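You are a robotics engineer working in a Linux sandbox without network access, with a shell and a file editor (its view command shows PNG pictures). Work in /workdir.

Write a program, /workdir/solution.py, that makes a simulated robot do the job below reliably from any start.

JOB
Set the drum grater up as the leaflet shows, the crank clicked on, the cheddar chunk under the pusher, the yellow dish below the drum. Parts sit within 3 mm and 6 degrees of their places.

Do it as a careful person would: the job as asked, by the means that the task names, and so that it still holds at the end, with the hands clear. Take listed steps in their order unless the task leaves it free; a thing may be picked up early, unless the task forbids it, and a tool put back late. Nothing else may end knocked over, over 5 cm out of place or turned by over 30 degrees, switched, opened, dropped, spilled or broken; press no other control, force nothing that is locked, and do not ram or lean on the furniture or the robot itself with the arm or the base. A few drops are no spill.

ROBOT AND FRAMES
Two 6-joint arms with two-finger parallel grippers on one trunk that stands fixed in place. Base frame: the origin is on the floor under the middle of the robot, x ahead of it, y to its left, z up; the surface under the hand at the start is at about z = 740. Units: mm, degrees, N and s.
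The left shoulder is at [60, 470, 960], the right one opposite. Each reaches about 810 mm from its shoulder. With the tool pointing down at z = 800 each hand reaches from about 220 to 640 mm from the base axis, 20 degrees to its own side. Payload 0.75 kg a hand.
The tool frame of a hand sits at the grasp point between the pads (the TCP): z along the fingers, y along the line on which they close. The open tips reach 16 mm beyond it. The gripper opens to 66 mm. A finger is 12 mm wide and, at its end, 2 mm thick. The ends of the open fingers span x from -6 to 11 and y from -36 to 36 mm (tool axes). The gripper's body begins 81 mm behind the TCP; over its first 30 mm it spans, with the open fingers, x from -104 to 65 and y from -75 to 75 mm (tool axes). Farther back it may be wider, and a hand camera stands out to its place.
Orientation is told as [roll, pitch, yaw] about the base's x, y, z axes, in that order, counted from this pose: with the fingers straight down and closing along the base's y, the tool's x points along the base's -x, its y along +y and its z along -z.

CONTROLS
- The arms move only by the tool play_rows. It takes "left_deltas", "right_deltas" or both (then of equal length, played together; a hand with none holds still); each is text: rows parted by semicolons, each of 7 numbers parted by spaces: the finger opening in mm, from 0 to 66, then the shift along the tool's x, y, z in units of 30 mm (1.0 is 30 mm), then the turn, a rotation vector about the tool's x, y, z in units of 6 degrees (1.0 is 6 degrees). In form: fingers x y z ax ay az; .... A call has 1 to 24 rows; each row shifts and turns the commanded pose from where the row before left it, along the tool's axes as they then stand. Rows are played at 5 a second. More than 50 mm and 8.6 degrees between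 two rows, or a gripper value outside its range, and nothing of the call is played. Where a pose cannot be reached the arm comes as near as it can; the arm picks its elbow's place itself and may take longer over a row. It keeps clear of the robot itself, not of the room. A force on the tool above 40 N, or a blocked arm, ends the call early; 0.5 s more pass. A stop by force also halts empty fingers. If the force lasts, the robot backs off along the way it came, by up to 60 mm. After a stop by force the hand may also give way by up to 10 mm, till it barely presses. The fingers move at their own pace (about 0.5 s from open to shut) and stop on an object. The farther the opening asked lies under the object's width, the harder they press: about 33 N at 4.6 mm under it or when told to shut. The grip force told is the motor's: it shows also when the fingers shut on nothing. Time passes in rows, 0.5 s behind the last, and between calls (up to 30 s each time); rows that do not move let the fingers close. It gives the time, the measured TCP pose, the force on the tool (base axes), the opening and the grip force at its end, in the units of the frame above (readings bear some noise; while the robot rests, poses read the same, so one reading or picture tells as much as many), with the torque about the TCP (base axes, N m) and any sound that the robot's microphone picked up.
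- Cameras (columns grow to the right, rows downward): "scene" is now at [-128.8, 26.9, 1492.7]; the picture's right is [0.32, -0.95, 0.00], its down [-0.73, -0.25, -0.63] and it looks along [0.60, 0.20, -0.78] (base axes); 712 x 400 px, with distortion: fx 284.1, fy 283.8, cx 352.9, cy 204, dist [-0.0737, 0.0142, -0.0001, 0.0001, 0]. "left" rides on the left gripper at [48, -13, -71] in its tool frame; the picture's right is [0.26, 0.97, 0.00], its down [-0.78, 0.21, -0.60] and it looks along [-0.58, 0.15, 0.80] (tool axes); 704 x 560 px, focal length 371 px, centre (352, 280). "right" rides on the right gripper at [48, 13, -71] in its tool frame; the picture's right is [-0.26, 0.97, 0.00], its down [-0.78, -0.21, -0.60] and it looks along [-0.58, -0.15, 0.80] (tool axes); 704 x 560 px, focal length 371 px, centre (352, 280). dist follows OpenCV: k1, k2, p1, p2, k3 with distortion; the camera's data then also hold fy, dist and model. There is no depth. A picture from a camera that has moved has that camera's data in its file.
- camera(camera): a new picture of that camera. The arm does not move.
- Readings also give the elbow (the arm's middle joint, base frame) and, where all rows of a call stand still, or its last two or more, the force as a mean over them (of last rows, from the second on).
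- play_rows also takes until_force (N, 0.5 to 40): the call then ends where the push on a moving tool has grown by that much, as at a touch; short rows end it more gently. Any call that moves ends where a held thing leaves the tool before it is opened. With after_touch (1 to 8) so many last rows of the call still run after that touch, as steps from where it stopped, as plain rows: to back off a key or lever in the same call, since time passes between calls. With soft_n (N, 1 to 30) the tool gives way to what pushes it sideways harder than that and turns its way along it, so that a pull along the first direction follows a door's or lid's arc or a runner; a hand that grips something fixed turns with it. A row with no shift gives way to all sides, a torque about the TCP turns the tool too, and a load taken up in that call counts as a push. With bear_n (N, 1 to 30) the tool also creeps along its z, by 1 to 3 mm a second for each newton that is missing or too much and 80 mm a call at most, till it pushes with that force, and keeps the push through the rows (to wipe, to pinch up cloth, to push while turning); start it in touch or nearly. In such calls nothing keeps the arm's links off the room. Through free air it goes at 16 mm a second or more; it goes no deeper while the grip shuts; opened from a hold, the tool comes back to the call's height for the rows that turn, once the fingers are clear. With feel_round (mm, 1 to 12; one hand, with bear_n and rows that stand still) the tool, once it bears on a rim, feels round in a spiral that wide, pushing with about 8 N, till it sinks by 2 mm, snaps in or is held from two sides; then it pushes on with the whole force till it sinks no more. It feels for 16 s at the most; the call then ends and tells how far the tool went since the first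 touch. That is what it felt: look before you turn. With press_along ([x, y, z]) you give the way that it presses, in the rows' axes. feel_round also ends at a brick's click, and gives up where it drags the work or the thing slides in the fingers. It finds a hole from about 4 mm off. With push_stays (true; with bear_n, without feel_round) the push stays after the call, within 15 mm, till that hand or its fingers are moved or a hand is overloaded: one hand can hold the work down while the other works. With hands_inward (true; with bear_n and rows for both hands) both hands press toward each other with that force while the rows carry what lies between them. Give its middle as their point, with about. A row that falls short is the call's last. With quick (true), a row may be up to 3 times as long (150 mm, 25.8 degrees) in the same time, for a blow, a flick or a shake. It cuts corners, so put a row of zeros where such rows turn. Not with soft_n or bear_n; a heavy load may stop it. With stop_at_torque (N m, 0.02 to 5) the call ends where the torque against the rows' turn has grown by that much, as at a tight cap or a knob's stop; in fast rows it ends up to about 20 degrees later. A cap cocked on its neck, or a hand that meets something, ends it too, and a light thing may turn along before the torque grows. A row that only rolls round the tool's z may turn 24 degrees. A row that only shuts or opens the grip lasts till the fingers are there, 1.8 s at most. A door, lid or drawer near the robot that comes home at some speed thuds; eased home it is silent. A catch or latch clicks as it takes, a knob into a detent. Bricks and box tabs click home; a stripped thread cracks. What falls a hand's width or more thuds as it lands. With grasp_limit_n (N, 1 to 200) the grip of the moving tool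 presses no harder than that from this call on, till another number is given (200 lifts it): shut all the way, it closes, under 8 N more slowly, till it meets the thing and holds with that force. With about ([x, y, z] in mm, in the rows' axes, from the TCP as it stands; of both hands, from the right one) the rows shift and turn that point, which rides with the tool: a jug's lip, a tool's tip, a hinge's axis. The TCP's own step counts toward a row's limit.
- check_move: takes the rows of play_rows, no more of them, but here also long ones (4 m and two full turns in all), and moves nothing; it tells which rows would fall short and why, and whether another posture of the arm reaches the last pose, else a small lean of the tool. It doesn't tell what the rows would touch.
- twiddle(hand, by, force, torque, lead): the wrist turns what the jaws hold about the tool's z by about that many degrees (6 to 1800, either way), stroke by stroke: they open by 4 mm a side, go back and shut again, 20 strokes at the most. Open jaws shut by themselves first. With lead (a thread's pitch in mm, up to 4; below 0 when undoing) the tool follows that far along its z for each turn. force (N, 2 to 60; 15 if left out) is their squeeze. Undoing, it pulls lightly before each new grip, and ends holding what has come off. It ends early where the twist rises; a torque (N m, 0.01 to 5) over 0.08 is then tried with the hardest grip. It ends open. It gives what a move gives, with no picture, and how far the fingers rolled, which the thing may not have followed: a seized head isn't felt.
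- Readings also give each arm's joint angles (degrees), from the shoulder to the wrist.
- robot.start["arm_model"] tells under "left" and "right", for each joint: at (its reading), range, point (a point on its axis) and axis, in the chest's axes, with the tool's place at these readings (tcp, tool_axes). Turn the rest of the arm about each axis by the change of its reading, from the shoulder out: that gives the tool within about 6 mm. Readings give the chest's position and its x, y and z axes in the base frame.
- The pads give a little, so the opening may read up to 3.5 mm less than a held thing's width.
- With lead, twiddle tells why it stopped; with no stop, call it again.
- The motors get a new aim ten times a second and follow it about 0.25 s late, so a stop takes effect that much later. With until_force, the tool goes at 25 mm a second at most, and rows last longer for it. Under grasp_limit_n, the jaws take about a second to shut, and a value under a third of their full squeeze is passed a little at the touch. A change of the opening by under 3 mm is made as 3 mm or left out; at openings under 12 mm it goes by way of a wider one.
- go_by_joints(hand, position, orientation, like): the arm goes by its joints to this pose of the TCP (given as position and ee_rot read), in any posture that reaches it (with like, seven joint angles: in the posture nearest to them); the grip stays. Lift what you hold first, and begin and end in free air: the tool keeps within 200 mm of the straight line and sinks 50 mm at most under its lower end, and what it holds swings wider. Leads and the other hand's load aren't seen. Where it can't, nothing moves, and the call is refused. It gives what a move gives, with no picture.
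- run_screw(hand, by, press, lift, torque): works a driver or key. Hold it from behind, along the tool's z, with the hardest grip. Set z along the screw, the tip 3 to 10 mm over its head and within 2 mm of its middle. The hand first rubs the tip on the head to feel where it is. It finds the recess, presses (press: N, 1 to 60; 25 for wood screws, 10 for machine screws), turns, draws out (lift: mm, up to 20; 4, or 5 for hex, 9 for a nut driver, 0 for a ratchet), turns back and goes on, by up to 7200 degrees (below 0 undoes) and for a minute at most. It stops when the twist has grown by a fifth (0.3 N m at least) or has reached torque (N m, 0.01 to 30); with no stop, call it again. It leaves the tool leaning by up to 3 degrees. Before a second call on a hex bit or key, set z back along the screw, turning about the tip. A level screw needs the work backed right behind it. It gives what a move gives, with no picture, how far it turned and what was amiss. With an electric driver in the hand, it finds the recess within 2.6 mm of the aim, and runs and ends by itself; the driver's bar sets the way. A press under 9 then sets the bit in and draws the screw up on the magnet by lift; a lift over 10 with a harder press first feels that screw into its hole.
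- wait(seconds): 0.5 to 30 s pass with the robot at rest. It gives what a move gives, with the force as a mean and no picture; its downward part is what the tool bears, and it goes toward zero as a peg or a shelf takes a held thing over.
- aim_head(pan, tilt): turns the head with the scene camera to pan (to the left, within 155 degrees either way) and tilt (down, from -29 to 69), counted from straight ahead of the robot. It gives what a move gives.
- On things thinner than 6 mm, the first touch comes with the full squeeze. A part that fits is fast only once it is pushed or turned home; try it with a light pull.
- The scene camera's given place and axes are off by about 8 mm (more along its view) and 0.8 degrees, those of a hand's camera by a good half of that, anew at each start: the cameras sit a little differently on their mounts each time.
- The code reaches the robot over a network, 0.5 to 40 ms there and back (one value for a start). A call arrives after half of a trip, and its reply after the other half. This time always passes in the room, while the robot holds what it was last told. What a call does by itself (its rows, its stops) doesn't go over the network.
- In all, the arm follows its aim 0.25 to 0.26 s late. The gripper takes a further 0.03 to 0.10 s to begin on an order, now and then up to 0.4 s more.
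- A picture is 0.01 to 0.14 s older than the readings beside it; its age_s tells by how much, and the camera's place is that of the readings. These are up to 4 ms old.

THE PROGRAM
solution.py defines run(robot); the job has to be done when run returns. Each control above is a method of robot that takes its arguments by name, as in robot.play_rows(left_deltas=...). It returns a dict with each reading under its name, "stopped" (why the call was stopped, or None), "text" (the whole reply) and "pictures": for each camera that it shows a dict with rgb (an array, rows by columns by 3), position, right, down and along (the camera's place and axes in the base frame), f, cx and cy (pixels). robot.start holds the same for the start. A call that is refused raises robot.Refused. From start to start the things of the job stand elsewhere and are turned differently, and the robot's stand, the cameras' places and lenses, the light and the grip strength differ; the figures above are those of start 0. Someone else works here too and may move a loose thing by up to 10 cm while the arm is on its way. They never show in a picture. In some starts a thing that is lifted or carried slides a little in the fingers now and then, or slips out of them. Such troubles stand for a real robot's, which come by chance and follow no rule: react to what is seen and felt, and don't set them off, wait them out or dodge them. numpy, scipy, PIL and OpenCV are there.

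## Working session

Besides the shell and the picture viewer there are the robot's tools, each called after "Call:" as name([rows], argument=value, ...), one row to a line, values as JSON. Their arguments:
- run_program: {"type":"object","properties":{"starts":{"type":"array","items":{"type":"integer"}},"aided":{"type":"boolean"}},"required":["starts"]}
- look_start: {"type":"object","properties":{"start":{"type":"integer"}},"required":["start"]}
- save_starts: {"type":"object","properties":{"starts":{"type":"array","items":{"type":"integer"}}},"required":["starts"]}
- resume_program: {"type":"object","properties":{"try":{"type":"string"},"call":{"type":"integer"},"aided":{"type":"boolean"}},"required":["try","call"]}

Start 0 reads:
t: 0.0
left_position: [276.9, 83.4, 1052.6]
left_ee_rot: [1.2, 0.7, -0.2]
left_force: [0.1, -0.7, -0.2]
left_wrist_torque: [-0.06, -0.01, 0.0]
left_finger_gap: 65.9
left_grip_force: 0.1
left_joint angles: [60.7, 17.9, 0.0, 67.3, 0.1, 96.2, 60.4]
left_elbow: [132.9, 340.0, 1227.0]
right_position: [421.1, -267.7, 987.7]
right_ee_rot: [-0.6, 1.1, 0.2]
right_force: [1.2, -1.0, -0.9]
right_wrist_torque: [-0.02, -0.01, 0.01]
right_finger_gap: 65.9
right_grip_force: 0.0
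right_joint angles: [29.2, 12.5, 0.0, 87.7, 0.0, 81.1, 29.0]
right_elbow: [167.1, -409.9, 1240.1]
chest position: [0.1, 0.1, 960.1]
chest axes: [[1.0, 0.0, 0.0], [0.0, 1.0, 0.0], [0.0, 0.0, 1.0]]
head pan, tilt: [18.9, 51.0]
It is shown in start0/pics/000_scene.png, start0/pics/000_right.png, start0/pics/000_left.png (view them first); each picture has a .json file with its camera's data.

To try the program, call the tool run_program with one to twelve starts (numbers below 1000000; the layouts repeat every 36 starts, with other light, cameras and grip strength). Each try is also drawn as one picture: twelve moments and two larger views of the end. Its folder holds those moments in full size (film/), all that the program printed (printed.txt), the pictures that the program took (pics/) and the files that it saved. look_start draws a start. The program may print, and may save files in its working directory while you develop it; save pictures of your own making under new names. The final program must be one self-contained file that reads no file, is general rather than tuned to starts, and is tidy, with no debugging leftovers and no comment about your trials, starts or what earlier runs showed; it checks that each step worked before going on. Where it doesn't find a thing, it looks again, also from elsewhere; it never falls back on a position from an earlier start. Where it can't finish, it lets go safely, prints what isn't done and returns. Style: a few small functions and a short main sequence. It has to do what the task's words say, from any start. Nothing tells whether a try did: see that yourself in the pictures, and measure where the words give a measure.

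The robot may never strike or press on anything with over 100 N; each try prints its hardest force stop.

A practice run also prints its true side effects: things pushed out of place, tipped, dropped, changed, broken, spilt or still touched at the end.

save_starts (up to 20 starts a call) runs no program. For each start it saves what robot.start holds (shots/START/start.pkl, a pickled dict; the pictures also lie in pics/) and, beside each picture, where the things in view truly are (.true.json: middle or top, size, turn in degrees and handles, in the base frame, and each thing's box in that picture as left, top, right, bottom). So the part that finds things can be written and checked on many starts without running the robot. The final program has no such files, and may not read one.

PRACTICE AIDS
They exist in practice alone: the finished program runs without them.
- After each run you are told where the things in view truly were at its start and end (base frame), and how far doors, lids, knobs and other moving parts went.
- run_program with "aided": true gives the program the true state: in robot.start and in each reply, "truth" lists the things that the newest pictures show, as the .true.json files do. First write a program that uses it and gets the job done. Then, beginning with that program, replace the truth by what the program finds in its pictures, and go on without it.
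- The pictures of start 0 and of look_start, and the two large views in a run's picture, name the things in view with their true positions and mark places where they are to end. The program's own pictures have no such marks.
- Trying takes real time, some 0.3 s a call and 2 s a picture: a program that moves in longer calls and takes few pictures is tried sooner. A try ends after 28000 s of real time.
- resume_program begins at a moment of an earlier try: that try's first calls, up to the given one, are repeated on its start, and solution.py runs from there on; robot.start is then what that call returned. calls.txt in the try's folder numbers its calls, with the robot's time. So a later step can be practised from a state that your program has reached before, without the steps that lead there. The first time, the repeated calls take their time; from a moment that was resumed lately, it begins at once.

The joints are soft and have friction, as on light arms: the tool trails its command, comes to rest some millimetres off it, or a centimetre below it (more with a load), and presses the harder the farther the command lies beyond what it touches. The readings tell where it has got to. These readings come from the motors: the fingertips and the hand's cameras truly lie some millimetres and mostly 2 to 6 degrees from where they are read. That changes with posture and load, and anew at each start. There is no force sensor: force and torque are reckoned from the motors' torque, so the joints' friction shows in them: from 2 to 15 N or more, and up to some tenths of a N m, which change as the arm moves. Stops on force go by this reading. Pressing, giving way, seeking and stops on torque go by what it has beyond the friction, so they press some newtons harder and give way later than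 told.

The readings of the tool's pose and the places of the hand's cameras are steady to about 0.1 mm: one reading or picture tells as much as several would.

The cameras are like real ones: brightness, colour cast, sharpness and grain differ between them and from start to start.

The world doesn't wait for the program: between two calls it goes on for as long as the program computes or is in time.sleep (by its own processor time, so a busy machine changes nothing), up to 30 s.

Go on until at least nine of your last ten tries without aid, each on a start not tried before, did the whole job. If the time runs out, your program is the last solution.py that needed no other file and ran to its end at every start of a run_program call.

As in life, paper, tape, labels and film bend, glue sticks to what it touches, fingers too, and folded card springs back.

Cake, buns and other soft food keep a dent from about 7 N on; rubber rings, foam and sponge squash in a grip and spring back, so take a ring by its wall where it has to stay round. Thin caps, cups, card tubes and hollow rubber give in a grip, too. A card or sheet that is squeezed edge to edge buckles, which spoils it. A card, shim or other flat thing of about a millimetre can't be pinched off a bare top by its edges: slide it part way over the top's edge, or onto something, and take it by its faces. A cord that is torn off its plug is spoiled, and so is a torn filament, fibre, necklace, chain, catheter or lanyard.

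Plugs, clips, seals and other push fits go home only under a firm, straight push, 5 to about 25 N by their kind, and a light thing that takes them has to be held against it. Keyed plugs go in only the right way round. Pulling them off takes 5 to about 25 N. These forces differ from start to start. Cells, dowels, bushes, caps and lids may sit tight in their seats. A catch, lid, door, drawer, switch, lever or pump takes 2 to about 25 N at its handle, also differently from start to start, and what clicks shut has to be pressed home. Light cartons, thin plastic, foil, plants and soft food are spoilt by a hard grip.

```bash
cd /workdir; ls -laR . | head -50; cat start0/pics/*.json; nproc; free -g; python3 -c "import cv2, scipy, numpy; print(cv2.__version__, scipy.__version__, numpy.__version__)"; pip list 2>/dev/null
```

```text
.:
total 16
drwxr-xr-x  4 agent agent 4096 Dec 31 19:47 .
drwxr-xr-x 22 root  root  4096 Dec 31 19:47 ..
drwxr-xr-x  2 agent agent 4096 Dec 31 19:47 pics
drwxr-xr-x  3 agent agent 4096 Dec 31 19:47 start0

./pics:
total 8
drwxr-xr-x 2 agent agent 4096 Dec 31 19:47 .
drwxr-xr-x 4 agent agent 4096 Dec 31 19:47 ..

./start0:
total 12
drwxr-xr-x 3 agent agent 4096 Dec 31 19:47 .
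drwxr-xr-x 4 agent agent 4096 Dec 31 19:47 ..
drwxr-xr-x 2 agent agent 4096 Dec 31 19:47 pics

./start0/pics:
total 1532
drwxr-xr-x 2 agent agent   4096 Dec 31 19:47 .
drwxr-xr-x 3 agent agent   4096 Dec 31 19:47 ..
-rw-r--r-- 1 agent agent    194 Jan  1  1970 000_left.json
-rw-r--r-- 1 agent agent 636965 Jan  1  1970 000_left.png
-rw-r--r-- 1 agent agent    199 Jan  1  1970 000_right.json
-rw-r--r-- 1 agent agent 476676 Jan  1  1970 000_right.png
-rw-r--r-- 1 agent agent    275 Jan  1  1970 000_scene.json
-rw-r--r-- 1 agent agent 426701 Jan  1  1970 000_scene.png
{"position": [229.4, 70.0, 1125.3], "right": [-0.2526, 0.9674, 0.0224], "down": [0.7835, 0.1909, 0.5913], "along": [0.5678, 0.1668, -0.8061], "f": 370.8, "cx": 352.0, "cy": 280.0, "age_s": 0.09}{"position": [373.7, -254.1, 1058.3], "right": [0.2521, 0.9676, -0.0155], "down": [0.7871, -0.1957, 0.5851], "along": [0.5631, -0.1597, -0.8109], "f": 370.8, "cx": 352.0, "cy": 280.0, "age_s": 0.068}{"position": [-128.8, 26.9, 1492.7], "right": [0.3246, -0.9459, 0.0], "down": [-0.7346, -0.2521, -0.6299], "along": [0.5958, 0.2045, -0.7767], "f": 284.1, "cx": 352.9, "cy": 204.0, "fy": 283.8, "dist": [-0.0737, 0.0142, -0.0001, 0.0001, 0], "model": "radial", "age_s": 0.066}2
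               total        used        free      shared  buff/cache   available
Mem:               3           0           3           0           0           3
Swap:              0           0           0
4.12.0 1.16.1 2.3.5
```

View /workdir/start0/pics/000_scene.png

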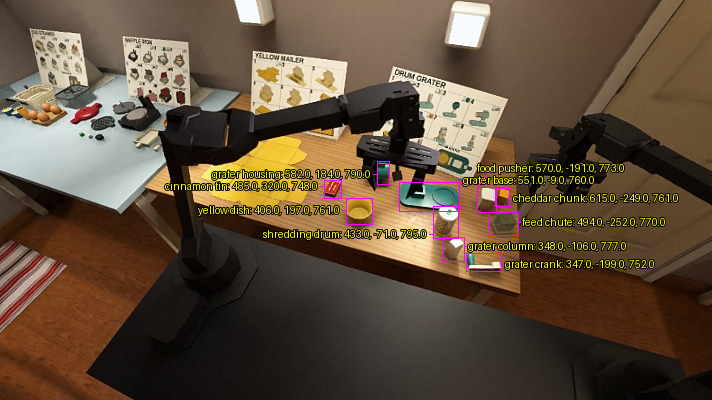

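View /workdir/start0/pics/000_right.png

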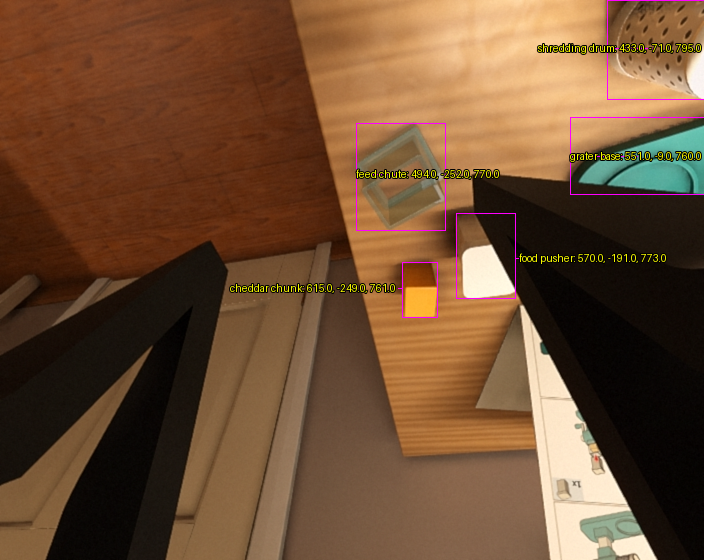

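View /workdir/start0/pics/000_left.png

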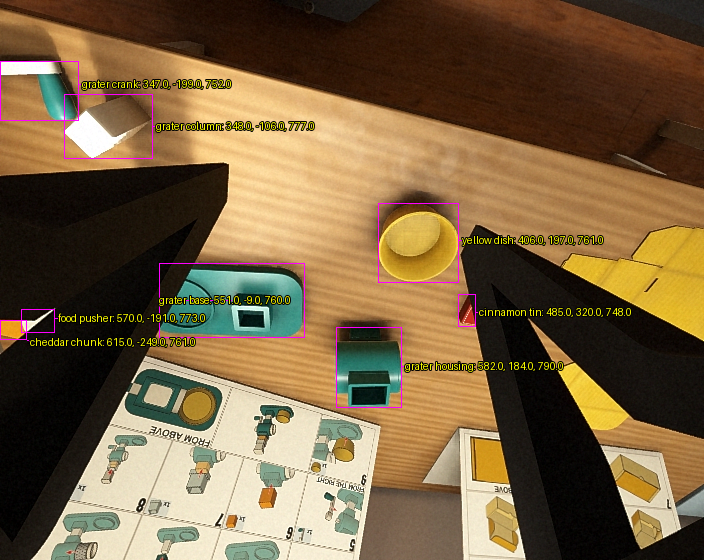

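Call:
save_starts(starts=[0,1,2,3,4,5,6,7,8,9,10,11,12,13,14,15,16,17,18,19])

```text
shots/0: start.pkl, pics/000_scene.true.json, pics/000_right.true.json, pics/000_left.true.json
shots/1: start.pkl, pics/000_scene.true.json, pics/000_right.true.json, pics/000_left.true.json
shots/2: start.pkl, pics/000_scene.true.json, pics/000_right.true.json, pics/000_left.true.json
shots/3: start.pkl, pics/000_scene.true.json, pics/000_right.true.json, pics/000_left.true.json
shots/4: start.pkl, pics/000_scene.true.json, pics/000_right.true.json, pics/000_left.true.json
shots/5: start.pkl, pics/000_scene.true.json, pics/000_right.true.json, pics/000_left.true.json
shots/6: start.pkl, pics/000_scene.true.json, pics/000_right.true.json, pics/000_left.true.json
shots/7: start.pkl, pics/000_scene.true.json, pics/000_right.true.json, pics/000_left.true.json
shots/8: start.pkl, pics/000_scene.true.json, pics/000_right.true.json, pics/000_left.true.json
shots/9: start.pkl, pics/000_scene.true.json, pics/000_right.true.json, pics/000_left.true.json
shots/10: start.pkl, pics/000_scene.true.json, pics/000_right.true.json, pics/000_left.true.json
shots/11: start.pkl, pics/000_scene.true.json, pics/000_right.true.json, pics/000_left.true.json
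shots/12: start.pkl, pics/000_scene.true.json, pics/000_right.true.json, pics/000_left.true.json
shots/13: start.pkl, pics/000_scene.true.json, pics/000_right.true.json, pics/000_left.true.json
shots/14: start.pkl, pics/000_scene.true.json, pics/000_right.true.json, pics/000_left.true.json
shots/15: start.pkl, pics/000_scene.true.json, pics/000_right.true.json, pics/000_left.true.json
shots/16: start.pkl, pics/000_scene.true.json, pics/000_right.true.json, pics/000_left.true.json
shots/17: start.pkl, pics/000_scene.true.json, pics/000_right.true.json, pics/000_left.true.json
shots/18: start.pkl, pics/000_scene.true.json, pics/000_right.true.json, pics/000_left.true.json
shots/19: start.pkl, pics/000_scene.true.json, pics/000_right.true.json, pics/000_left.true.json
```

Call:
look_start(start=1)

```text
t: 0.0
left_position: [279.6, 74.5, 1061.8]
left_ee_rot: [1.2, 0.6, -0.2]
left_force: [0.0, -0.3, -0.1]
left_wrist_torque: [-0.02, 0.02, -0.01]
left_finger_gap: 66.1
left_grip_force: 0.2
left_joint angles: [61.0, 20.3, 0.0, 62.0, 0.0, 99.1, 60.7]
left_elbow: [137.0, 329.9, 1221.0]
right_position: [348.7, -230.1, 1010.4]
right_ee_rot: [-0.7, 0.8, 0.2]
right_force: [-0.5, 1.1, -0.1]
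right_wrist_torque: [-0.01, 0.01, 0.0]
right_finger_gap: 66.1
right_grip_force: 0.0
right_joint angles: [39.7, 4.4, 0.0, 94.1, 0.0, 82.6, 39.5]
right_elbow: [124.1, -416.9, 1255.0]
chest position: [0.1, 0.0, 960.0]
chest axes: [[1.0, 0.0004, 0.0], [-0.0004, 1.0, 0.0], [0.0, 0.0, 1.0]]
head pan, tilt: [19.2, 49.2]
pictures: runs/002_start1/pics/000_scene.png, runs/002_start1/pics/000_right.png, runs/002_start1/pics/000_left.png
```

```bash
cd /workdir; cat shots/0/pics/000_scene.true.json; echo; cat shots/0/pics/000_left.true.json | head -c 1500; python3 -c "
import pickle
d=pickle.load(open('shots/0/start.pkl','rb'))
for k,v in d.items():
    if k=='pictures':
        for c,p in v.items(): print(c,{a:(b if a!='rgb' else b.shape) for a,b in p.items()})
    else: print(k,repr(v))
"; which gcc g++ cc clang; python3 -V; python3 -c "help('modules')" 2>/dev/null | head -100
```

```text
{"time_s": 0.0, "things": [{"name": "grater base", "centre": [551.0, -9.0, 760.0], "size": [200.0, 104.0, 40.0], "yaw": 99.0, "tilt": 0, "foot_top_z": [740.0, 780.0], "box": [399, 182, 459, 211]}, {"name": "grater column", "centre": [348.0, -106.0, 777.0], "size": [30.0, 26.0, 75.0], "yaw": 136.0, "tilt": 0, "foot_top_z": [740.0, 815.0], "box": [443, 237, 464, 261]}, {"name": "grater housing", "centre": [582.0, 184.0, 790.0], "size": [80.0, 67.0, 101.0], "yaw": 103.0, "tilt": 0, "foot_top_z": [740.0, 841.0], "box": [377, 161, 389, 184]}, {"name": "shredding drum", "centre": [433.0, -71.0, 795.0], "size": [56.0, 56.0, 110.0], "yaw": 1.0, "tilt": 0, "foot_top_z": [740.0, 850.0], "box": [433, 206, 458, 238]}, {"name": "cheddar chunk", "centre": [615.0, -249.0, 761.0], "size": [38.0, 30.0, 42.0], "yaw": 172.0, "tilt": 0, "foot_top_z": [740.0, 782.0], "box": [495, 188, 509, 206]}, {"name": "feed chute",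 "centre": [494.0, -252.0, 770.0], "size": [57.0, 49.0, 60.0], "yaw": -68.0, "tilt": 0, "foot_top_z": [740.0, 800.0], "box": [489, 212, 518, 235]}, {"name": "food pusher", "centre": [570.0, -191.0, 773.0], "size": [52.0, 44.0, 66.0], "yaw": 180.0, "tilt": 0, "foot_top_z": [740.0, 806.0], "box": [477, 187, 496, 212]}, {"name": "yellow dish", "centre": [406.0, 197.0, 761.0], "size": [86.0, 84.0, 43.0], "yaw": -33.0, "tilt": 0, "foot_top_z": [740.0, 783.0], "box": [346, 198, 372, 224]}, {"name": "grater crank", "centre": [347.0, -199.0, 752.0], "size": [91.0, 24.0, 46.0], "yaw": 104.0, "tilt": 86, "foot_top_z": [737.0, 768.0], "box": [466, 253, 501, 271]}, {"name": "cinnamon tin", "centre": [485.0, 320.0, 748.0], "size": [62.0, 42.0, 17.0], "yaw": 0.0, "tilt": 0, "foot_top_z": [740.0, 757.0], "box": [324, 180, 341, 198]}]}
{"time_s": 0.0, "things": [{"name": "grater base", "centre": [551.0, -9.0, 760.0], "size": [200.0, 104.0, 40.0], "yaw": 99.0, "tilt": 0, "foot_top_z": [740.0, 780.0], "box": [159, 263, 304, 337]}, {"name": "grater column", "centre": [348.0, -106.0, 777.0], "size": [30.0, 26.0, 75.0], "yaw": 136.0, "tilt": 0, "foot_top_z": [740.0, 815.0], "box": [64, 94, 152, 158]}, {"name": "grater housing", "centre": [582.0, 184.0, 790.0], "size": [80.0, 67.0, 101.0], "yaw": 103.0, "tilt": 0, "foot_top_z": [740.0, 841.0], "box": [336, 327, 401, 407]}, {"name": "shredding drum", "centre": [433.0, -71.0, 795.0], "size": [56.0, 56.0, 110.0], "yaw": 1.0, "tilt": 0, "foot_top_z": [740.0, 850.0]}, {"name": "cheddar chunk", "centre": [615.0, -249.0, 761.0], "size": [38.0, 30.0, 42.0], "yaw": 172.0, "tilt": 0, "foot_top_z": [740.0, 782.0], "box": [0, 320, 26, 339]}, {"name": "feed chute", "centre": [494.0, -252.0, 770.0], "size": [57.0, 49.0, 60.0], "yaw": -68.0, "tilt": 0, "foot_top_z":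 [740.0, 800.0]}, {"name": "food pusher", "centre": [570.0, -191.0, 773.0], "size": [52.0, 44.0, 66.0], "yaw": 180.0, "tilt": 0, "foot_top_z": [740.0, 806.0], "box": [21, 309, 54, 332]}, {"name": "yellow dish", "centre": [406.0, 197.0, 761.0], "size": [86.0, 84.0, 43.0], "yaw": -33.0, "tilt": 0, "foot_top_z": [740.0, 783.0], "box": [378, 203, 458, 282]}, {"name": "grater crank", "centre": [347.0, -199.0, 752.0], "size": [91.0, 24.0, 46.0], "yaw": 104.0, "tilt": 86, "foot_top_z": [737.0, 768.0], "box": [0, 61, 78, 120stopped None
text 't: 0.0\nleft_position: [276.9, 83.4, 1052.6]\nleft_ee_rot: [1.2, 0.7, -0.2]\nleft_force: [0.1, -0.7, -0.2]\nleft_wrist_torque: [-0.06, -0.01, 0.0]\nleft_finger_gap: 65.9\nleft_grip_force: 0.1\nleft_joint angles: [60.7, 17.9, 0.0, 67.3, 0.1, 96.2, 60.4]\nleft_elbow: [132.9, 340.0, 1227.0]\nright_position: [421.1, -267.7, 987.7]\nright_ee_rot: [-0.6, 1.1, 0.2]\nright_force: [1.2, -1.0, -0.9]\nright_wrist_torque: [-0.02, -0.01, 0.01]\nright_finger_gap: 65.9\nright_grip_force: 0.0\nright_joint angles: [29.2, 12.5, 0.0, 87.7, 0.0, 81.1, 29.0]\nright_elbow: [167.1, -409.9, 1240.1]\nchest position: [0.1, 0.1, 960.1]\nchest axes: [[1.0, 0.0, 0.0], [0.0, 1.0, 0.0], [0.0, 0.0, 1.0]]\nhead pan, tilt: [18.9, 51.0]'
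t 0.0
left_position [276.9, 83.4, 1052.6]
left_ee_rot [1.2, 0.7, -0.2]
left_force [0.1, -0.7, -0.2]
left_wrist_torque [-0.06, -0.01, 0.0]
left_finger_gap 65.9
left_grip_force 0.1
left_joint angles [60.7, 17.9, 0.0, 67.3, 0.1, 96.2, 60.4]
left_elbow [132.9, 340.0, 1227.0]
right_position [421.1, -267.7, 987.7]
right_ee_rot [-0.6, 1.1, 0.2]
right_force [1.2, -1.0, -0.9]
right_wrist_torque [-0.02, -0.01, 0.01]
right_finger_gap 65.9
right_grip_force 0.0
right_joint angles [29.2, 12.5, 0.0, 87.7, 0.0, 81.1, 29.0]
right_elbow [167.1, -409.9, 1240.1]
chest position [0.1, 0.1, 960.1]
chest axes [[1.0, 0.0, 0.0], [0.0, 1.0, 0.0], [0.0, 0.0, 1.0]]
head pan, tilt [18.9, 51.0]
scene {'position': array([-128.8,   26.9, 1492.7]), 'right': array([ 0.3246, -0.9459,  0.    ]), 'down': array([-0.7346, -0.2521, -0.6299]), 'along': array([ 0.5958,  0.2045, -0.7767]), 'f': 284.1, 'cx': 352.9, 'cy': 204.0, 'fy': 283.8, 'dist': array([-0.0737,  0.0142, -0.0001,  0.0001,  0.    ]), 'model': 'radial', 'age_s': 0.066, 'rgb': (400, 712, 3)}
right {'position': array([ 373.7, -254.1, 1058.3]), 'right': array([ 0.2521,  0.9676, -0.0155]), 'down': array([ 0.7871, -0.1957,  0.5851]), 'along': array([ 0.5631, -0.1597, -0.8109]), 'f': 370.8, 'cx': 352.0, 'cy': 280.0, 'age_s': 0.068, 'rgb': (560, 704, 3)}
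left {'position': array([ 229.4,   70. , 1125.3]), 'right': array([-0.2526,  0.9674,  0.0224]), 'down': array([0.7835, 0.1909, 0.5913]), 'along': array([ 0.5678,  0.1668, -0.8061]), 'f': 370.8, 'cx': 352.0, 'cy': 280.0, 'age_s': 0.09, 'rgb': (560, 704, 3)}
arm_model {'left': {'at': [60.66, 17.94, 0.0, 67.26, 0.09, 96.21, 60.39], 'range': [[-175.0, 175.0], [-104.0, 70.0], [0.0, 0.0], [2.0, 178.0], [-175.0, 175.0], [-105.0, 126.0], [-175.0, 175.0]], 'point': [[60.0, 470.0, -48.0], [60.0, 470.0, 0.0], [60.0, 470.0, 0.0], [133.0, 340.1, 267.1], [230.7, 166.4, 283.8], [279.5, 79.5, 292.2], [278.1, 81.6, 187.5]], 'axis': [[0.0, 0.0, -1.0], [0.8717, 0.4901, 0.0], [0.0, 0.0, 0.0], [0.8717, 0.4901, 0.0], [-0.4883, 0.8686, -0.0837], [0.8718, 0.4899, -0.0016], [0.0134, -0.0206, 0.9997]], 'slides': [False, False, False, False, False, False, False], 'tcp': [276.9, 83.6, 92.5], 'tool_axes': [[-0.9999, 0.0039, 0.0127], [0.0042, 0.9998, 0.0206], [-0.0126, 0.0206, -0.9997]]}, 'right': {'at': [29.23, 12.45, 0.0, 87.67, 0.0, 81.14, 28.99], 'range': [[-175.0, 175.0], [-104.0, 70.0], [0.0, 0.0], [2.0, 178.0], [-175.0, 175.0], [-105.0, 126.0], [-175.0, 175.0]], 'point': [[60.0, -470.0, -48.1], [60.0, -470.0, 0.0], [60.0, -470.0, 0.0], [167.2, -410.0, 280.1], [339.0, -313.9, 245.0], [424.9, -265.8, 227.4], [422.9, -266.9, 122.7]], 'axis': [[0.0, 0.0, 1.0], [-0.4883, 0.8727, 0.0], [0.0, 0.0, 0.0], [-0.4883, 0.8727, 0.0], [0.8591, 0.4807, -0.1757], [-0.4883, 0.8727, -0.0001], [-0.0192, -0.0108, -0.9998]], 'slides': [False, False, False, False, False, False, False], 'tcp': [421.2, -268.0, 27.7], 'tool_axes': [[-0.9998, -0.0033, 0.0184], [-0.0035, 0.9999, -0.0108], [-0.0184, -0.0108, -0.9998]]}}
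Python 3.13.15

Please wait a moment while I gather a list of all available modules...

OpenGL              _stat               fcntl               readline
PIL                 _statistics         filecmp             reprlib
__future__          _string             fileinput           resource
__hello__           _strptime           fnmatch             rlcompleter
__phello__          _struct             fractions           robot_link
_abc                _suggestions        fsspec              runpy
_aix_support        _symtable           ftplib              sched
_android_support    _sysconfig          functools           scipy
_apple_support      _sysconfigdata__linux_x86_64-linux-gnu gc                  secrets
_ast                _testbuffer         genericpath         select
_asyncio            _testcapi           getopt              selectors
_bisect             _testclinic         getpass             shelve
_blake2             _testclinic_limited gettext             shlex
_bz2                _testexternalinspection glfw                shutil
_codecs             _testimportmultiple glob                signal
_codecs_cn          _testinternalcapi   graphlib            site
_codecs_hk          _testlimitedcapi    grp                 smtplib
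_codecs_iso2022     _testmultiphase     gzip                socket
_codecs_jp          _testsinglephase    hashlib             socketserver
_codecs_kr          _thread             heapq               sqlite3
_codecs_tw          _threading_local    hmac                sre_compile
_collections        _tokenize           html                sre_constants
_collections_abc    _tracemalloc        http                sre_parse
_colorize           _typing             idlelib             ssl
_compat_pickle      _uuid               imaplib             stat
_compression        _warnings           importlib           statistics
_contextvars        _weakref            importlib_resources string
_csv                _weakrefset         inspect             stringprep
_ctypes             _xxtestfuzz         io                  struct
_ctypes_test        _zoneinfo           ipaddress           subprocess
_curses             abc                 itertools           symtable
_curses_panel       absl                json                sys
_datetime           antigravity         keyword             sysconfig
_dbm                argparse            linecache           syslog
_decimal            array               locale              tabnanny
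_elementtree        ast                 logging             tarfile
_functools          asyncio             lzma                tempfile
_gdbm               atexit              mailbox             termios
_hashlib            base64              marshal             test
_heapq              bdb                 math                textwrap
_imp                binascii            mimetypes           this
_interpchannels     bisect              mmap                threading
_interpqueues       builtins            modulefinder        time
_interpreters       bz2                 mujoco              timeit
_io                 cProfile            multiprocessing     tkinter
_ios_support        calendar            netrc               token
_json               cmath               ntpath              tokenize
_locale             cmd                 nturl2path          tomllib
_lsprof             code                numbers             trace
_lzma               codecs              numpy               traceback
_markupbase         codeop              opcode              tracemalloc
_md5                collections         operator            tty
_multibytecodec     colorsys            optparse            turtle
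_multiprocessing    compileall          os                  turtledemo
_opcode             concurrent          pathlib             types
_opcode_metadata    configparser        pdb                 typing
_operator           contextlib          pickle              typing_extensions
_osx_support        contextvars         pickletools         unicodedata
_pickle             copy                pkgutil             unittest
_posixshmem         copyreg             platform            urllib
_posixsubprocess    csv                 plistlib            uuid
_py_abc             ctypes              poplib              venv
_pydatetime         curses              posix               warnings
_pydecimal          cv2                 posixpath           wave
_pyio               dataclasses         pprint              weakref
_pylong             datetime            profile             webbrowser
_pyrepl             dbm                 pstats              wsgiref
_queue              decimal             pty                 xml
_random             difflib             pwd                 xmlrpc
_sha1               dis                 py_compile          xxlimited
_sha2               doctest             pyclbr              xxlimited_35
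_sha3               email               pydoc               xxsubtype
_signal             encodings           pydoc_data          zipapp
_sitebuiltins       ensurepip           pyexpat             zipfile
_socket             enum                queue               zipimport
_sqlite3            errno               quopri              zipp
_sre                etils               random              zlib
_ssl                faulthandler        re                  zoneinfo

Enter any module name to get more help.  Or, type "modules spam" to search
for modules whose name or summary contain the string "spam".
which: no gcc in (/usr/local/sbin:/usr/local/bin:/usr/sbin:/usr/bin:/sbin:/bin)
which: no g++ in (/usr/local/sbin:/usr/local/bin:/usr/sbin:/usr/bin:/sbin:/bin)
which: no cc in (/usr/local/sbin:/usr/local/bin:/usr/sbin:/usr/bin:/sbin:/bin)
which: no clang in (/usr/local/sbin:/usr/local/bin:/usr/sbin:/usr/bin:/sbin:/bin)
```

Call:
save_starts(starts=[20,21,22,23,24,25,26,27,28,29,30,31,32,33,34,35])

```text
shots/20: start.pkl, pics/000_scene.true.json, pics/000_right.true.json, pics/000_left.true.json
shots/21: start.pkl, pics/000_scene.true.json, pics/000_right.true.json, pics/000_left.true.json
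shots/22: start.pkl, pics/000_scene.true.json, pics/000_right.true.json, pics/000_left.true.json
shots/23: start.pkl, pics/000_scene.true.json, pics/000_right.true.json, pics/000_left.true.json
shots/24: start.pkl, pics/000_scene.true.json, pics/000_right.true.json, pics/000_left.true.json
shots/25: start.pkl, pics/000_scene.true.json, pics/000_right.true.json, pics/000_left.true.json
shots/26: start.pkl, pics/000_scene.true.json, pics/000_right.true.json, pics/000_left.true.json
shots/27: start.pkl, pics/000_scene.true.json, pics/000_right.true.json, pics/000_left.true.json
shots/28: start.pkl, pics/000_scene.true.json, pics/000_right.true.json, pics/000_left.true.json
shots/29: start.pkl, pics/000_scene.true.json, pics/000_right.true.json, pics/000_left.true.json
shots/30: start.pkl, pics/000_scene.true.json, pics/000_right.true.json, pics/000_left.true.json
shots/31: start.pkl, pics/000_scene.true.json, pics/000_right.true.json, pics/000_left.true.json
shots/32: start.pkl, pics/000_scene.true.json, pics/000_right.true.json, pics/000_left.true.json
shots/33: start.pkl, pics/000_scene.true.json, pics/000_right.true.json, pics/000_left.true.json
shots/34: start.pkl, pics/000_scene.true.json, pics/000_right.true.json, pics/000_left.true.json
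shots/35: start.pkl, pics/000_scene.true.json, pics/000_right.true.json, pics/000_left.true.json
```

View /workdir/runs/002_start1/pics/000_scene.png

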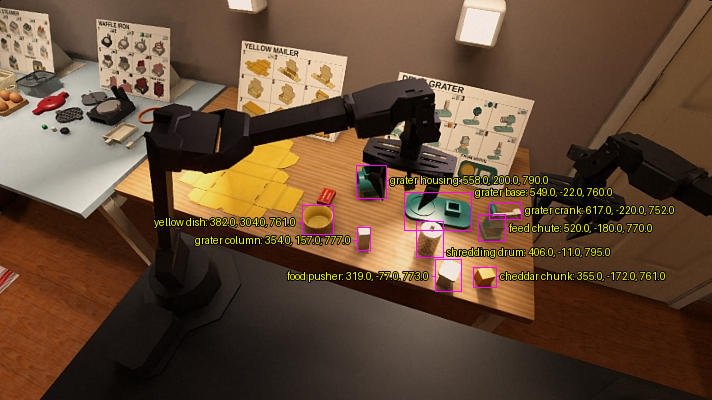

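```bash
cd /workdir; cat > tab.py <<'E'
import json,pickle,collections
import numpy as np
D=collections.defaultdict(list)
for s in range(36):
    th={}
    for c in ('scene','left','right'):
        for t in json.load(open(f'shots/{s}/pics/000_{c}.true.json'))['things']:
            th[t['name']]=t
    d=pickle.load(open(f'shots/{s}/start.pkl','rb'))
    for n,t in th.items(): D[n].append((s,t))
    print(s,d['left_position'],d['right_position'],d['head pan, tilt'],d['chest position'],[round(d['pictures'][c]['f'],1) for c in ('scene','left','right')], len(th))
for n,l in D.items():
    print(n)
    print('  '+' | '.join(f"{s}:{t['centre'][0]:.0f},{t['centre'][1]:.0f},{t['centre'][2]:.0f} y{t['yaw']:.0f}"+(f" t{t['tilt']}" if t['tilt'] else '') for s,t in l))
    print('  sizes',set(tuple(t['size']) for s,t in l), set(k for s,t in l for k in t))
E
python3 tab.py
```

```text
0 [276.9, 83.4, 1052.6] [421.1, -267.7, 987.7] [18.9, 51.0] [0.1, 0.1, 960.1] [284.1, 370.8, 370.8] 10
1 [279.6, 74.5, 1061.8] [348.7, -230.1, 1010.4] [19.2, 49.2] [0.1, 0.0, 960.0] [319.5, 370.8, 370.8] 9
2 [368.2, 197.4, 1002.0] [278.4, -76.6, 1056.1] [22.9, 45.6] [-0.1, -0.1, 960.0] [338.5, 370.8, 370.8] 12
3 [363.7, 204.6, 990.2] [279.6, -68.0, 1057.4] [9.2, 47.5] [0.1, -0.1, 960.0] [340.0, 370.8, 370.8] 12
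4 [375.4, 183.5, 999.7] [317.3, -155.6, 1043.5] [-7.8, 49.0] [-0.0, -0.1, 959.9] [299.2, 370.8, 370.8] 15
5 [335.4, 111.8, 997.3] [319.3, -151.7, 1010.0] [13.3, 57.6] [0.1, -0.0, 960.0] [290.1, 370.8, 370.8] 12
6 [351.9, 226.5, 1050.7] [334.3, -112.3, 1002.6] [-2.0, 42.6] [0.0, 0.0, 960.0] [281.5, 370.8, 370.8] 11
7 [404.9, 207.2, 978.4] [330.8, -121.8, 993.3] [15.5, 48.5] [0.1, 0.0, 960.1] [323.2, 370.8, 370.8] 16
8 [308.2, 175.0, 1072.8] [338.1, -96.9, 977.9] [8.1, 46.2] [-0.1, 0.1, 960.0] [348.4, 370.8, 370.8] 10
9 [392.0, 143.0, 952.8] [325.0, -138.4, 993.4] [25.0, 53.5] [0.0, 0.1, 960.0] [322.9, 370.8, 370.8] 10
10 [321.0, 148.4, 998.9] [319.4, -151.0, 1050.7] [-5.4, 62.0] [-0.0, -0.0, 959.9] [282.7, 370.8, 370.8] 14
11 [413.5, 306.6, 979.9] [285.4, -39.3, 1037.9] [-0.5, 56.4] [0.1, 0.2, 960.2] [297.9, 370.8, 370.8] 16
12 [358.4, 215.4, 1064.3] [335.6, -108.1, 1023.6] [-6.9, 60.1] [0.2, 0.1, 960.1] [300.0, 370.8, 370.8] 10
13 [355.7, 219.5, 1049.9] [328.9, -127.5, 998.3] [23.5, 56.7] [-0.1, -0.1, 959.9] [332.6, 370.8, 370.8] 11
14 [347.6, 60.6, 1018.4] [370.9, -298.0, 1078.7] [0.5, 48.8] [-0.0, -0.1, 960.1] [347.5, 370.8, 370.8] 13
15 [433.5, 293.4, 998.4] [267.8, -109.7, 1064.5] [29.0, 56.7] [-0.1, 0.0, 960.0] [301.7, 370.8, 370.8] 16
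16 [359.6, 212.9, 1036.4] [276.4, -82.4, 1081.2] [2.8, 56.0] [-0.0, -0.2, 960.1] [349.3, 370.8, 370.8] 11
17 [316.7, 159.3, 1053.3] [327.9, -130.9, 1053.8] [-0.6, 49.5] [0.1, -0.1, 960.1] [286.3, 370.8, 370.8] 10
18 [329.9, 713.1, 1062.2] [266.5, -112.0, 1071.1] [23.7, 60.6] [-0.1, 0.0, 959.9] [271.4, 370.8, 370.8] 16
19 [322.6, 145.3, 1051.8] [340.0, -90.8, 1011.7] [-3.7, 50.8] [0.0, 0.0, 960.0] [349.0, 370.8, 370.8] 10
20 [330.4, 126.8, 1049.5] [319.1, -150.8, 1012.4] [-9.8, 56.0] [-0.1, 0.1, 960.0] [313.2, 370.8, 370.8] 10
21 [338.3, 104.0, 1040.8] [384.4, -161.0, 953.3] [-1.9, 46.8] [-0.0, 0.0, 960.0] [337.6, 370.8, 370.8] 10
22 [264.7, 118.6, 1069.6] [369.5, -193.8, 1023.0] [22.2, 43.8] [0.1, 0.2, 960.0] [277.4, 370.8, 370.8] 10
23 [349.7, 49.0, 1032.7] [414.2, -343.8, 1051.2] [-24.1, 57.3] [-0.1, 0.1, 960.0] [278.6, 370.8, 370.8] 12
24 [410.1, 223.1, 984.4] [285.6, -40.0, 1053.0] [11.4, 57.0] [-0.1, -0.1, 960.0] [339.1, 370.8, 370.8] 14
25 [337.6, 103.9, 1040.2] [325.6, -137.8, 1060.4] [9.5, 47.5] [-0.0, 0.2, 960.1] [299.3, 370.8, 370.8] 11
26 [370.6, 193.1, 1016.9] [335.6, -106.7, 976.1] [6.6, 53.5] [0.1, 0.0, 960.0] [296.4, 370.8, 370.8] 14
27 [357.9, 216.5, 1046.1] [329.5, -125.1, 1054.6] [22.2, 56.4] [-0.1, -0.0, 960.1] [298.5, 370.8, 370.8] 14
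28 [364.5, 203.7, 989.0] [273.4, -92.0, 1072.7] [25.6, 50.5] [0.1, -0.0, 960.0] [323.3, 370.8, 370.8] 10
29 [275.5, 88.9, 1049.2] [421.7, -225.9, 995.3] [26.8, 49.4] [0.0, -0.1, 959.9] [290.9, 370.8, 370.8] 11
30 [334.1, 113.9, 994.1] [328.7, -127.9, 1024.8] [1.9, 57.3] [0.0, 0.3, 960.0] [274.5, 370.8, 370.8] 10
31 [346.0, 234.1, 979.8] [347.8, -50.3, 975.9] [-6.0, 59.7] [-0.0, -0.0, 959.8] [283.0, 370.8, 370.8] 13
32 [317.2, 157.9, 1046.2] [278.6, -74.7, 1043.7] [-5.9, 58.7] [0.0, -0.1, 960.0] [298.2, 370.8, 370.8] 9
33 [346.1, 68.6, 1014.1] [352.0, -225.3, 1066.3] [-19.3, 58.8] [0.0, 0.0, 960.0] [336.5, 370.8, 370.8] 10
34 [278.2, 80.5, 1066.6] [368.8, -197.4, 1026.8] [-0.6, 45.8] [0.2, -0.0, 960.2] [291.8, 370.8, 370.8] 10
35 [371.8, 189.9, 1018.8] [335.4, -109.0, 991.3] [-10.6, 55.3] [0.0, -0.1, 960.0] [283.6, 370.8, 370.8] 11
grater base
  0:551,-9,760 y99 | 1:549,-22,760 y-84 | 2:530,141,760 y94 | 3:505,86,760 y-74 | 4:361,-60,760 y179 | 5:574,-43,760 y-115 | 6:592,80,760 y-99 | 7:485,20,760 y-90 | 8:566,8,760 y-78 | 9:589,-6,760 y0 | 10:490,45,760 y14 | 11:492,114,760 y-89 | 12:541,127,760 y-107 | 13:499,82,760 y-86 | 14:485,-87,760 y-110 | 15:488,40,760 y-89 | 16:482,38,760 y102 | 17:520,38,760 y-80 | 18:463,48,760 y-88 | 19:485,70,760 y-90 | 20:461,9,760 y-2 | 21:491,-21,760 y113 | 22:536,-3,760 y97 | 23:474,-38,760 y91 | 24:486,73,760 y-90 | 25:508,3,760 y-86 | 26:472,69,760 y133 | 27:535,20,760 y-90 | 28:583,140,760 y25 | 29:522,-25,760 y84 | 30:485,20,760 y-90 | 31:485,120,760 y-90 | 32:535,120,760 y-91 | 33:584,-63,760 y-90 | 34:494,11,760 y92 | 35:455,62,760 y164
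  sizes {(200.0, 104.0, 40.0)} {'box', 'foot_top_z', 'size', 'yaw', 'centre', 'tilt', 'name'}
grater column
  0:348,-106,777 y136 | 1:354,157,777 y-64 | 2:391,38,777 y-13 | 3:622,83,777 y-174 | 4:349,30,777 y-94 | 5:363,-133,777 y-36 | 6:416,-82,777 y-54 | 7:277,-88,777 y-49 | 8:428,-53,777 y-177 | 9:487,114,777 y-38 | 10:333,230,777 y-9 | 11:375,-106,777 y43 | 12:316,43,777 y-22 | 13:345,156,777 y-35 | 14:294,-74,777 y-83 | 15:361,92,777 y131 | 16:338,11,777 y69 | 17:647,80,777 y131 | 18:507,302,777 y-36 | 19:388,212,777 y-51 | 20:575,287,777 y-109 | 21:433,-187,777 y-99 | 22:430,-9,777 y-38 | 23:333,-87,777 y-33 | 24:524,-85,777 y-30 | 25:292,-154,777 y67 | 26:304,-220,777 y149 | 27:653,2,777 y145 | 28:442,414,777 y146 | 29:298,336,777 y-168 | 30:577,-9,777 y-83 | 31:487,-36,777 y107 | 32:383,-42,777 y87 | 33:697,-160,777 y125 | 34:311,-239,777 y58 | 35:309,-107,777 y21
  sizes {(30.0, 26.0, 75.0)} {'box', 'foot_top_z', 'size', 'yaw', 'centre', 'tilt', 'name'}
grater housing
  0:582,184,790 y103 | 1:558,200,790 y-60 | 2:541,327,790 y-136 | 3:601,368,790 y155 | 4:552,105,790 y89 | 5:608,133,790 y73 | 6:457,25,790 y-40 | 7:537,288,790 y-141 | 8:584,281,790 y104 | 9:405,102,790 y-112 | 10:536,215,790 y-119 | 11:447,312,790 y-140 | 12:572,319,790 y-99 | 13:520,304,790 y6 | 14:464,152,790 y-114 | 15:546,244,790 y116 | 16:572,303,790 y74 | 17:592,279,790 y-100 | 18:564,226,790 y-178 | 19:559,231,790 y6 | 20:567,182,790 y-102 | 21:582,208,790 y-45 | 22:581,234,790 y160 | 23:519,167,790 y-139 | 24:537,351,790 y-93 | 25:518,204,790 y-10 | 26:523,255,790 y78 | 27:590,255,790 y-62 | 28:423,312,790 y-76 | 29:523,154,790 y7 | 30:516,216,790 y125 | 31:634,408,790 y141 | 32:608,305,790 y84 | 33:632,132,790 y-44 | 34:350,97,790 y120 | 35:553,270,790 y-11
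  sizes {(80.0, 67.0, 101.0)} {'box', 'foot_top_z', 'size', 'yaw', 'centre', 'tilt', 'name'}
shredding drum
  0:433,-71,795 y1 | 1:406,-11,795 y-11 | 2:379,144,795 y-59 | 3:534,271,795 y73 | 4:443,162,795 y-44 | 5:436,241,795 y61 | 6:486,283,795 y-42 | 7:433,175,795 y50 | 8:399,319,795 y163 | 9:622,280,795 y-91 | 10:425,184,795 y89 | 11:360,192,795 y-122 | 12:413,170,795 y-8 | 13:330,225,795 y83 | 14:656,181,795 y-155 | 15:441,283,795 y-107 | 16:346,108,795 y-147 | 17:414,231,795 y6 | 18:450,210,795 y-88 | 19:292,-43,795 y-18 | 20:392,193,795 y171 | 21:325,-50,795 y-55 | 22:479,201,795 y174 | 23:373,195,795 y154 | 24:420,295,795 y168 | 25:302,-81,795 y159 | 26:420,244,795 y14 | 27:407,62,795 y12 | 28:536,340,795 y-174 | 29:455,270,795 y-108 | 30:329,-1,795 y-18 | 31:377,156,795 y61 | 32:362,177,795 y156 | 33:423,32,795 y-99 | 34:413,245,795 y78 | 35:282,193,795 y169
  sizes {(56.0, 56.0, 110.0)} {'box', 'foot_top_z', 'size', 'yaw', 'centre', 'tilt', 'name'}
cheddar chunk
  0:615,-249,761 y172 | 1:355,-172,761 y-59 | 2:574,-14,761 y-144 | 3:454,255,761 y-23 | 4:330,228,761 y-71 | 5:364,133,761 y-41 | 6:447,179,761 y42 | 7:551,-119,761 y84 | 8:554,181,761 y103 | 9:374,9,761 y16 | 10:569,-195,761 y-116 | 11:397,-11,761 y103 | 12:398,10,761 y124 | 13:324,-43,761 y-88 | 14:355,-51,761 y-56 | 15:370,-7,761 y-49 | 16:631,-113,761 y-60 | 17:604,182,761 y166 | 18:525,-109,761 y83 | 19:322,47,761 y-56 | 20:302,238,761 y139 | 21:470,191,761 y-60 | 22:345,55,761 y75 | 23:400,-173,761 y10 | 24:605,114,761 y-37 | 25:286,51,761 y-7 | 26:400,-93,761 y34 | 27:487,279,761 y48 | 28:466,-108,761 y40 | 29:317,-8,761 y177 | 30:338,101,761 y166 | 31:355,255,761 y53 | 32:439,39,761 y-101 | 33:487,-142,761 y-151 | 34:325,-133,761 y72 | 35:286,-166,761 y-159
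  sizes {(38.0, 30.0, 42.0)} {'box', 'foot_top_z', 'size', 'yaw', 'centre', 'tilt', 'name'}
feed chute
  0:494,-252,770 y-68 | 1:520,-180,770 y23 | 2:302,-73,770 y70 | 3:346,-47,770 y-128 | 4:385,-256,770 y13 | 5:321,-199,770 y173 | 6:507,-143,770 y-169 | 7:344,37,770 y-27 | 8:376,-116,770 y-88 | 9:408,-67,770 y-14 | 10:307,-186,770 y29 | 11:303,-29,770 y-79 | 12:485,-39,770 y5 | 13:565,-118,770 y68 | 14:344,-152,770 y-113 | 15:331,-136,770 y-110 | 16:490,-119,770 y-162 | 17:352,-158,770 y70 | 18:331,67,770 y-166 | 19:348,129,770 y93 | 20:302,-132,770 y-56 | 21:349,-148,770 y36 | 22:447,-234,770 y-36 | 23:488,-273,770 y165 | 24:290,137,770 y18 | 25:387,38,770 y47 | 26:311,79,770 y-123 | 27:619,-191,770 y23 | 28:486,-19,770 y-40 | 29:380,-94,770 y23 | 30:587,-123,770 y-88 | 31:373,-1,770 y177 | 32:367,-122,770 y123 | 33:403,-134,770 y-154 | 34:294,-9,770 y-87 | 35:457,-175,770 y16
  sizes {(57.0, 49.0, 60.0)} {'box', 'foot_top_z', 'size', 'yaw', 'centre', 'tilt', 'name'}
food pusher
  0:570,-191,773 y180 | 1:319,-77,773 y166 | 2:397,-160,773 y174 | 3:356,-136,773 y134 | 4:390,-165,773 y-176 | 5:539,-226,773 y-41 | 6:350,71,773 y111 | 7:381,-100,773 y172 | 8:620,-151,773 y144 | 9:525,-172,773 y-170 | 10:399,-134,773 y-156 | 11:310,78,773 y-45 | 12:375,-87,773 y111 | 13:349,-125,773 y119 | 14:333,-273,773 y105 | 15:440,-116,773 y-102 | 16:367,-134,773 y-116 | 17:548,-148,773 y38 | 18:580,-218,773 y136 | 19:433,-150,773 y-112 | 20:420,-170,773 y-100 | 21:599,-179,773 y-84 | 22:348,-202,773 y90 | 23:308,-304,773 y-72 | 24:425,-101,773 y-41 | 25:341,-220,773 y96 | 26:307,-113,773 y-12 | 27:386,-17,773 y178 | 28:395,-21,773 y52 | 29:410,-181,773 y171 | 30:408,-202,773 y-20 | 31:345,-74,773 y90 | 32:540,-32,773 y-94 | 33:437,-231,773 y-72 | 34:394,-188,773 y48 | 35:448,-84,773 y116
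  sizes {(52.0, 44.0, 66.0)} {'box', 'foot_top_z', 'size', 'yaw', 'centre', 'tilt', 'name'}
yellow dish
  0:406,197,761 y-33 | 1:382,304,761 y-5 | 2:318,355,761 y-83 | 3:349,222,761 y-21 | 4:315,119,761 y-80 | 5:410,-15,761 y3 | 6:344,192,761 y-90 | 7:301,176,761 y138 | 8:382,124,761 y-91 | 9:429,275,761 y111 | 10:300,142,761 y-87 | 11:306,326,761 y84 | 12:351,272,761 y176 | 13:304,358,761 y163 | 14:303,164,761 y-119 | 15:324,251,761 y-103 | 16:377,331,761 y-26 | 17:368,106,761 y125 | 18:315,264,761 y-129 | 19:304,267,761 y177 | 20:280,52,761 y31 | 21:357,177,761 y-114 | 22:375,223,761 y166 | 23:310,57,761 y-79 | 24:321,358,761 y96 | 25:387,228,761 y92 | 26:327,246,761 y-90 | 27:339,191,761 y-168 | 28:376,180,761 y-111 | 29:355,228,761 y-2 | 30:344,259,761 y126 | 31:355,383,761 y178 | 32:433,301,761 y-155 | 33:426,131,761 y-93 | 34:303,291,761 y-57 | 35:397,255,761 y-81
  sizes {(86.0, 84.0, 43.0)} {'box', 'foot_top_z', 'size', 'yaw', 'centre', 'tilt', 'name'}
grater crank
  0:347,-199,752 y104 t86 | 1:617,-220,752 y111 t86 | 2:486,-70,752 y-94 t86 | 3:476,-125,752 y85 t86 | 4:529,-82,752 y-180 t86 | 5:435,-223,752 y80 t86 | 6:608,-109,752 y-123 t86 | 7:532,-207,752 y126 t86 | 8:478,-217,752 y-22 t86 | 9:669,-134,752 y88 t86 | 10:303,-47,752 y61 t86 | 11:458,-107,752 y-85 t86 | 12:567,-52,763 y-104 | 13:434,-114,752 y95 t86 | 14:493,-255,752 y20 t86 | 15:588,86,752 y-81 t86 | 16:583,208,752 y-4 t86 | 17:336,-6,752 y-163 t86 | 18:356,-40,752 y86 t86 | 19:531,-100,752 y135 t86 | 20:538,-161,752 y-86 t86 | 21:614,-261,752 y-163 t86 | 22:603,-217,752 y72 t86 | 23:302,-193,752 y12 t86 | 24:310,2,752 y-155 t86 | 25:437,-195,752 y92 t86 | 26:534,-142,752 y-120 t86 | 27:424,-147,752 y119 t86 | 28:577,-18,752 y115 t86 | 29:512,-223,752 y0 t86 | 30:555,-219,752 y47 t86 | 31:469,-103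,752 y-175 t86 | 32:463,-95,752 y129 t86 | 33:561,-229,752 y154 t86 | 34:505,-200,752 y-68 t86 | 35:548,-97,752 y74 t86
  sizes {(91.0, 24.0, 46.0)} {'box', 'foot_top_z', 'size', 'yaw', 'centre', 'tilt', 'name'}
cinnamon tin
  0:485,320,748 y0 | 2:435,420,748 y0 | 3:485,420,748 y0 | 4:435,320,748 y0 | 5:485,320,748 y0 | 6:485,420,748 y0 | 7:435,370,748 y0 | 8:485,370,748 y0 | 9:535,420,748 y0 | 10:435,320,748 y0 | 11:435,420,748 y0 | 12:485,470,748 y0 | 13:435,420,748 y0 | 14:435,270,748 y0 | 15:435,370,748 y0 | 16:485,420,748 y0 | 17:485,420,748 y0 | 19:435,420,748 y0 | 20:435,370,748 y0 | 21:485,320,748 y0 | 22:485,320,748 y0 | 23:385,270,748 y0 | 24:435,420,748 y0 | 25:435,370,748 y0 | 26:435,370,748 y0 | 27:485,370,748 y0 | 28:535,470,748 y0 | 29:435,370,748 y0 | 30:435,370,748 y0 | 31:435,470,748 y0 | 33:535,320,748 y0 | 34:435,320,748 y0 | 35:435,420,748 y0
  sizes {(62.0, 42.0, 17.0)} {'foot_top_z', 'size', 'yaw', 'centre', 'tilt', 'name'}
yellow mailer right inner wallTraceback (most recent call last):
  File "/workdir/tab.py", line 14, in <module>
    print('  '+' | '.join(f"{s}:{t['centre'][0]:.0f},{t['centre'][1]:.0f},{t['centre'][2]:.0f} y{t['yaw']:.0f}"+(f" t{t['tilt']}" if t['tilt'] else '') for s,t in l))
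               ~~~~~~~~~~^^^^^^^^^^^^^^^^^^^^^^^^^^^^^^^^^^^^^^^^^^^^^^^^^^^^^^^^^^^^^^^^^^^^^^^^^^^^^^^^^^^^^^^^^^^^^^^^^^^^^^^^^^^^^^^^^^^^^^^^^^^^^^^^^^^^^^^^^^^^
  File "/workdir/tab.py", line 14, in <genexpr>
    print('  '+' | '.join(f"{s}:{t['centre'][0]:.0f},{t['centre'][1]:.0f},{t['centre'][2]:.0f} y{t['yaw']:.0f}"+(f" t{t['tilt']}" if t['tilt'] else '') for s,t in l))
                                                                                                 ~^^^^^^^
KeyError: 'yaw'
```

```bash
cd /workdir; cat > devlib.py <<'E'
import numpy as np, pickle, json
from scipy.spatial.transform import Rotation as Rot
R0=np.diag([-1.,1,-1])
def rpy2R(r): return Rot.from_euler('xyz',r,degrees=True).as_matrix()@R0
def R2rpy(R): return Rot.from_matrix(R@R0).as_euler('xyz',degrees=True)
def rv(v): return Rot.from_rotvec(v,degrees=True).as_matrix()
def show(r,h): return {k:r[k] for k in r if k.startswith(h) or k in('t','stopped')}
E
cat > solution.py <<'E'
from devlib import *
def run(robot):
    s=robot.start
    print(s.keys())
    print([m for m in dir(robot) if not m.startswith('_')])
    r=robot.go_by_joints(hand='left',position=[300,350,1050],orientation=[0,0,0]); print(r['text'])
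    for p,o in [([480,-120,1020],[0,-35,15]),([600,-130,1000],[0,-35,15]),([600,-40,1000],[0,-35,15]),([620,-90,920],[0,-40,15]),([620,-0,920],[0,-40,15]),([620,-170,920],[0,-40,15])]:
        try:
            r=robot.go_by_joints(hand='right',position=p,orientation=o); print(r['text'])
            r=robot.camera(camera='right'); print(r['text'], r.keys())
        except robot.Refused as e: print('refused',e)
    r=robot.go_by_joints(hand='right',position=[300,-350,1050],orientation=[0,0,0]); print(r['text'])
    r=robot.aim_head(pan=0,tilt=45); print(r['text'],r['pictures'].keys())
    r=robot.play_rows(right_deltas='66 0 0 0 0 0 0'); print(r['text'],r['pictures'].keys())
    r=robot.check_move(right_deltas='66 0 0 5 0 0 0'); print(r)
E
```

```text
(no output)
```

Call:
run_program(starts=[0], aided=true)

```text
start 0: the program crashed; ended at 0 s after 0 calls; force stops 0; side effects: none; picture: runs/004_start0/film.png
truly, at the start (base frame, mm): grater base middle [551.0, -9.0, 760.0], turned 99.0 degrees; grater column middle [348.0, -106.0, 777.0], turned 136.0 degrees; grater housing middle [582.0, 184.0, 790.0], turned 103.0 degrees; shredding drum middle [433.0, -71.0, 795.0], turned 1.0 degrees; cheddar chunk middle [615.0, -249.0, 761.0], turned 172.0 degrees; feed chute middle [494.0, -252.0, 770.0], turned -68.0 degrees; food pusher middle [570.0, -191.0, 773.0], turned 180.0 degrees; yellow dish middle [406.0, 197.0, 761.0], turned -33.0 degrees; grater crank middle [347.0, -199.0, 752.0], turned 104.0 degrees; cinnamon tin middle [485.0, 320.0, 748.0], turned 0.0 degrees
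truly, at the end (base frame, mm): grater base middle [551.0, -9.0, 760.0], turned 99.0 degrees; grater column middle [348.0, -106.0, 777.0], turned 136.0 degrees; grater housing middle [582.0, 184.0, 790.0], turned 103.0 degrees; shredding drum middle [433.0, -71.0, 795.0], turned 1.0 degrees; cheddar chunk middle [615.0, -249.0, 761.0], turned 172.0 degrees; feed chute middle [494.0, -252.0, 770.0], turned -68.0 degrees; food pusher middle [570.0, -191.0, 773.0], turned 180.0 degrees; yellow dish middle [406.0, 197.0, 761.0], turned -33.0 degrees; grater crank middle [347.0, -199.0, 752.0], turned 104.0 degrees; cinnamon tin middle [485.0, 320.0, 748.0], turned 0.0 degrees
Traceback (most recent call last):
  File "solution.py", line 1, in <module>
    from devlib import *
ModuleNotFoundError: No module named 'devlib'
```

```bash
cd /workdir; sed -i 1d solution.py; cat devlib.py solution.py > s.py; mv s.py solution.py
```

```text
(no output)
```

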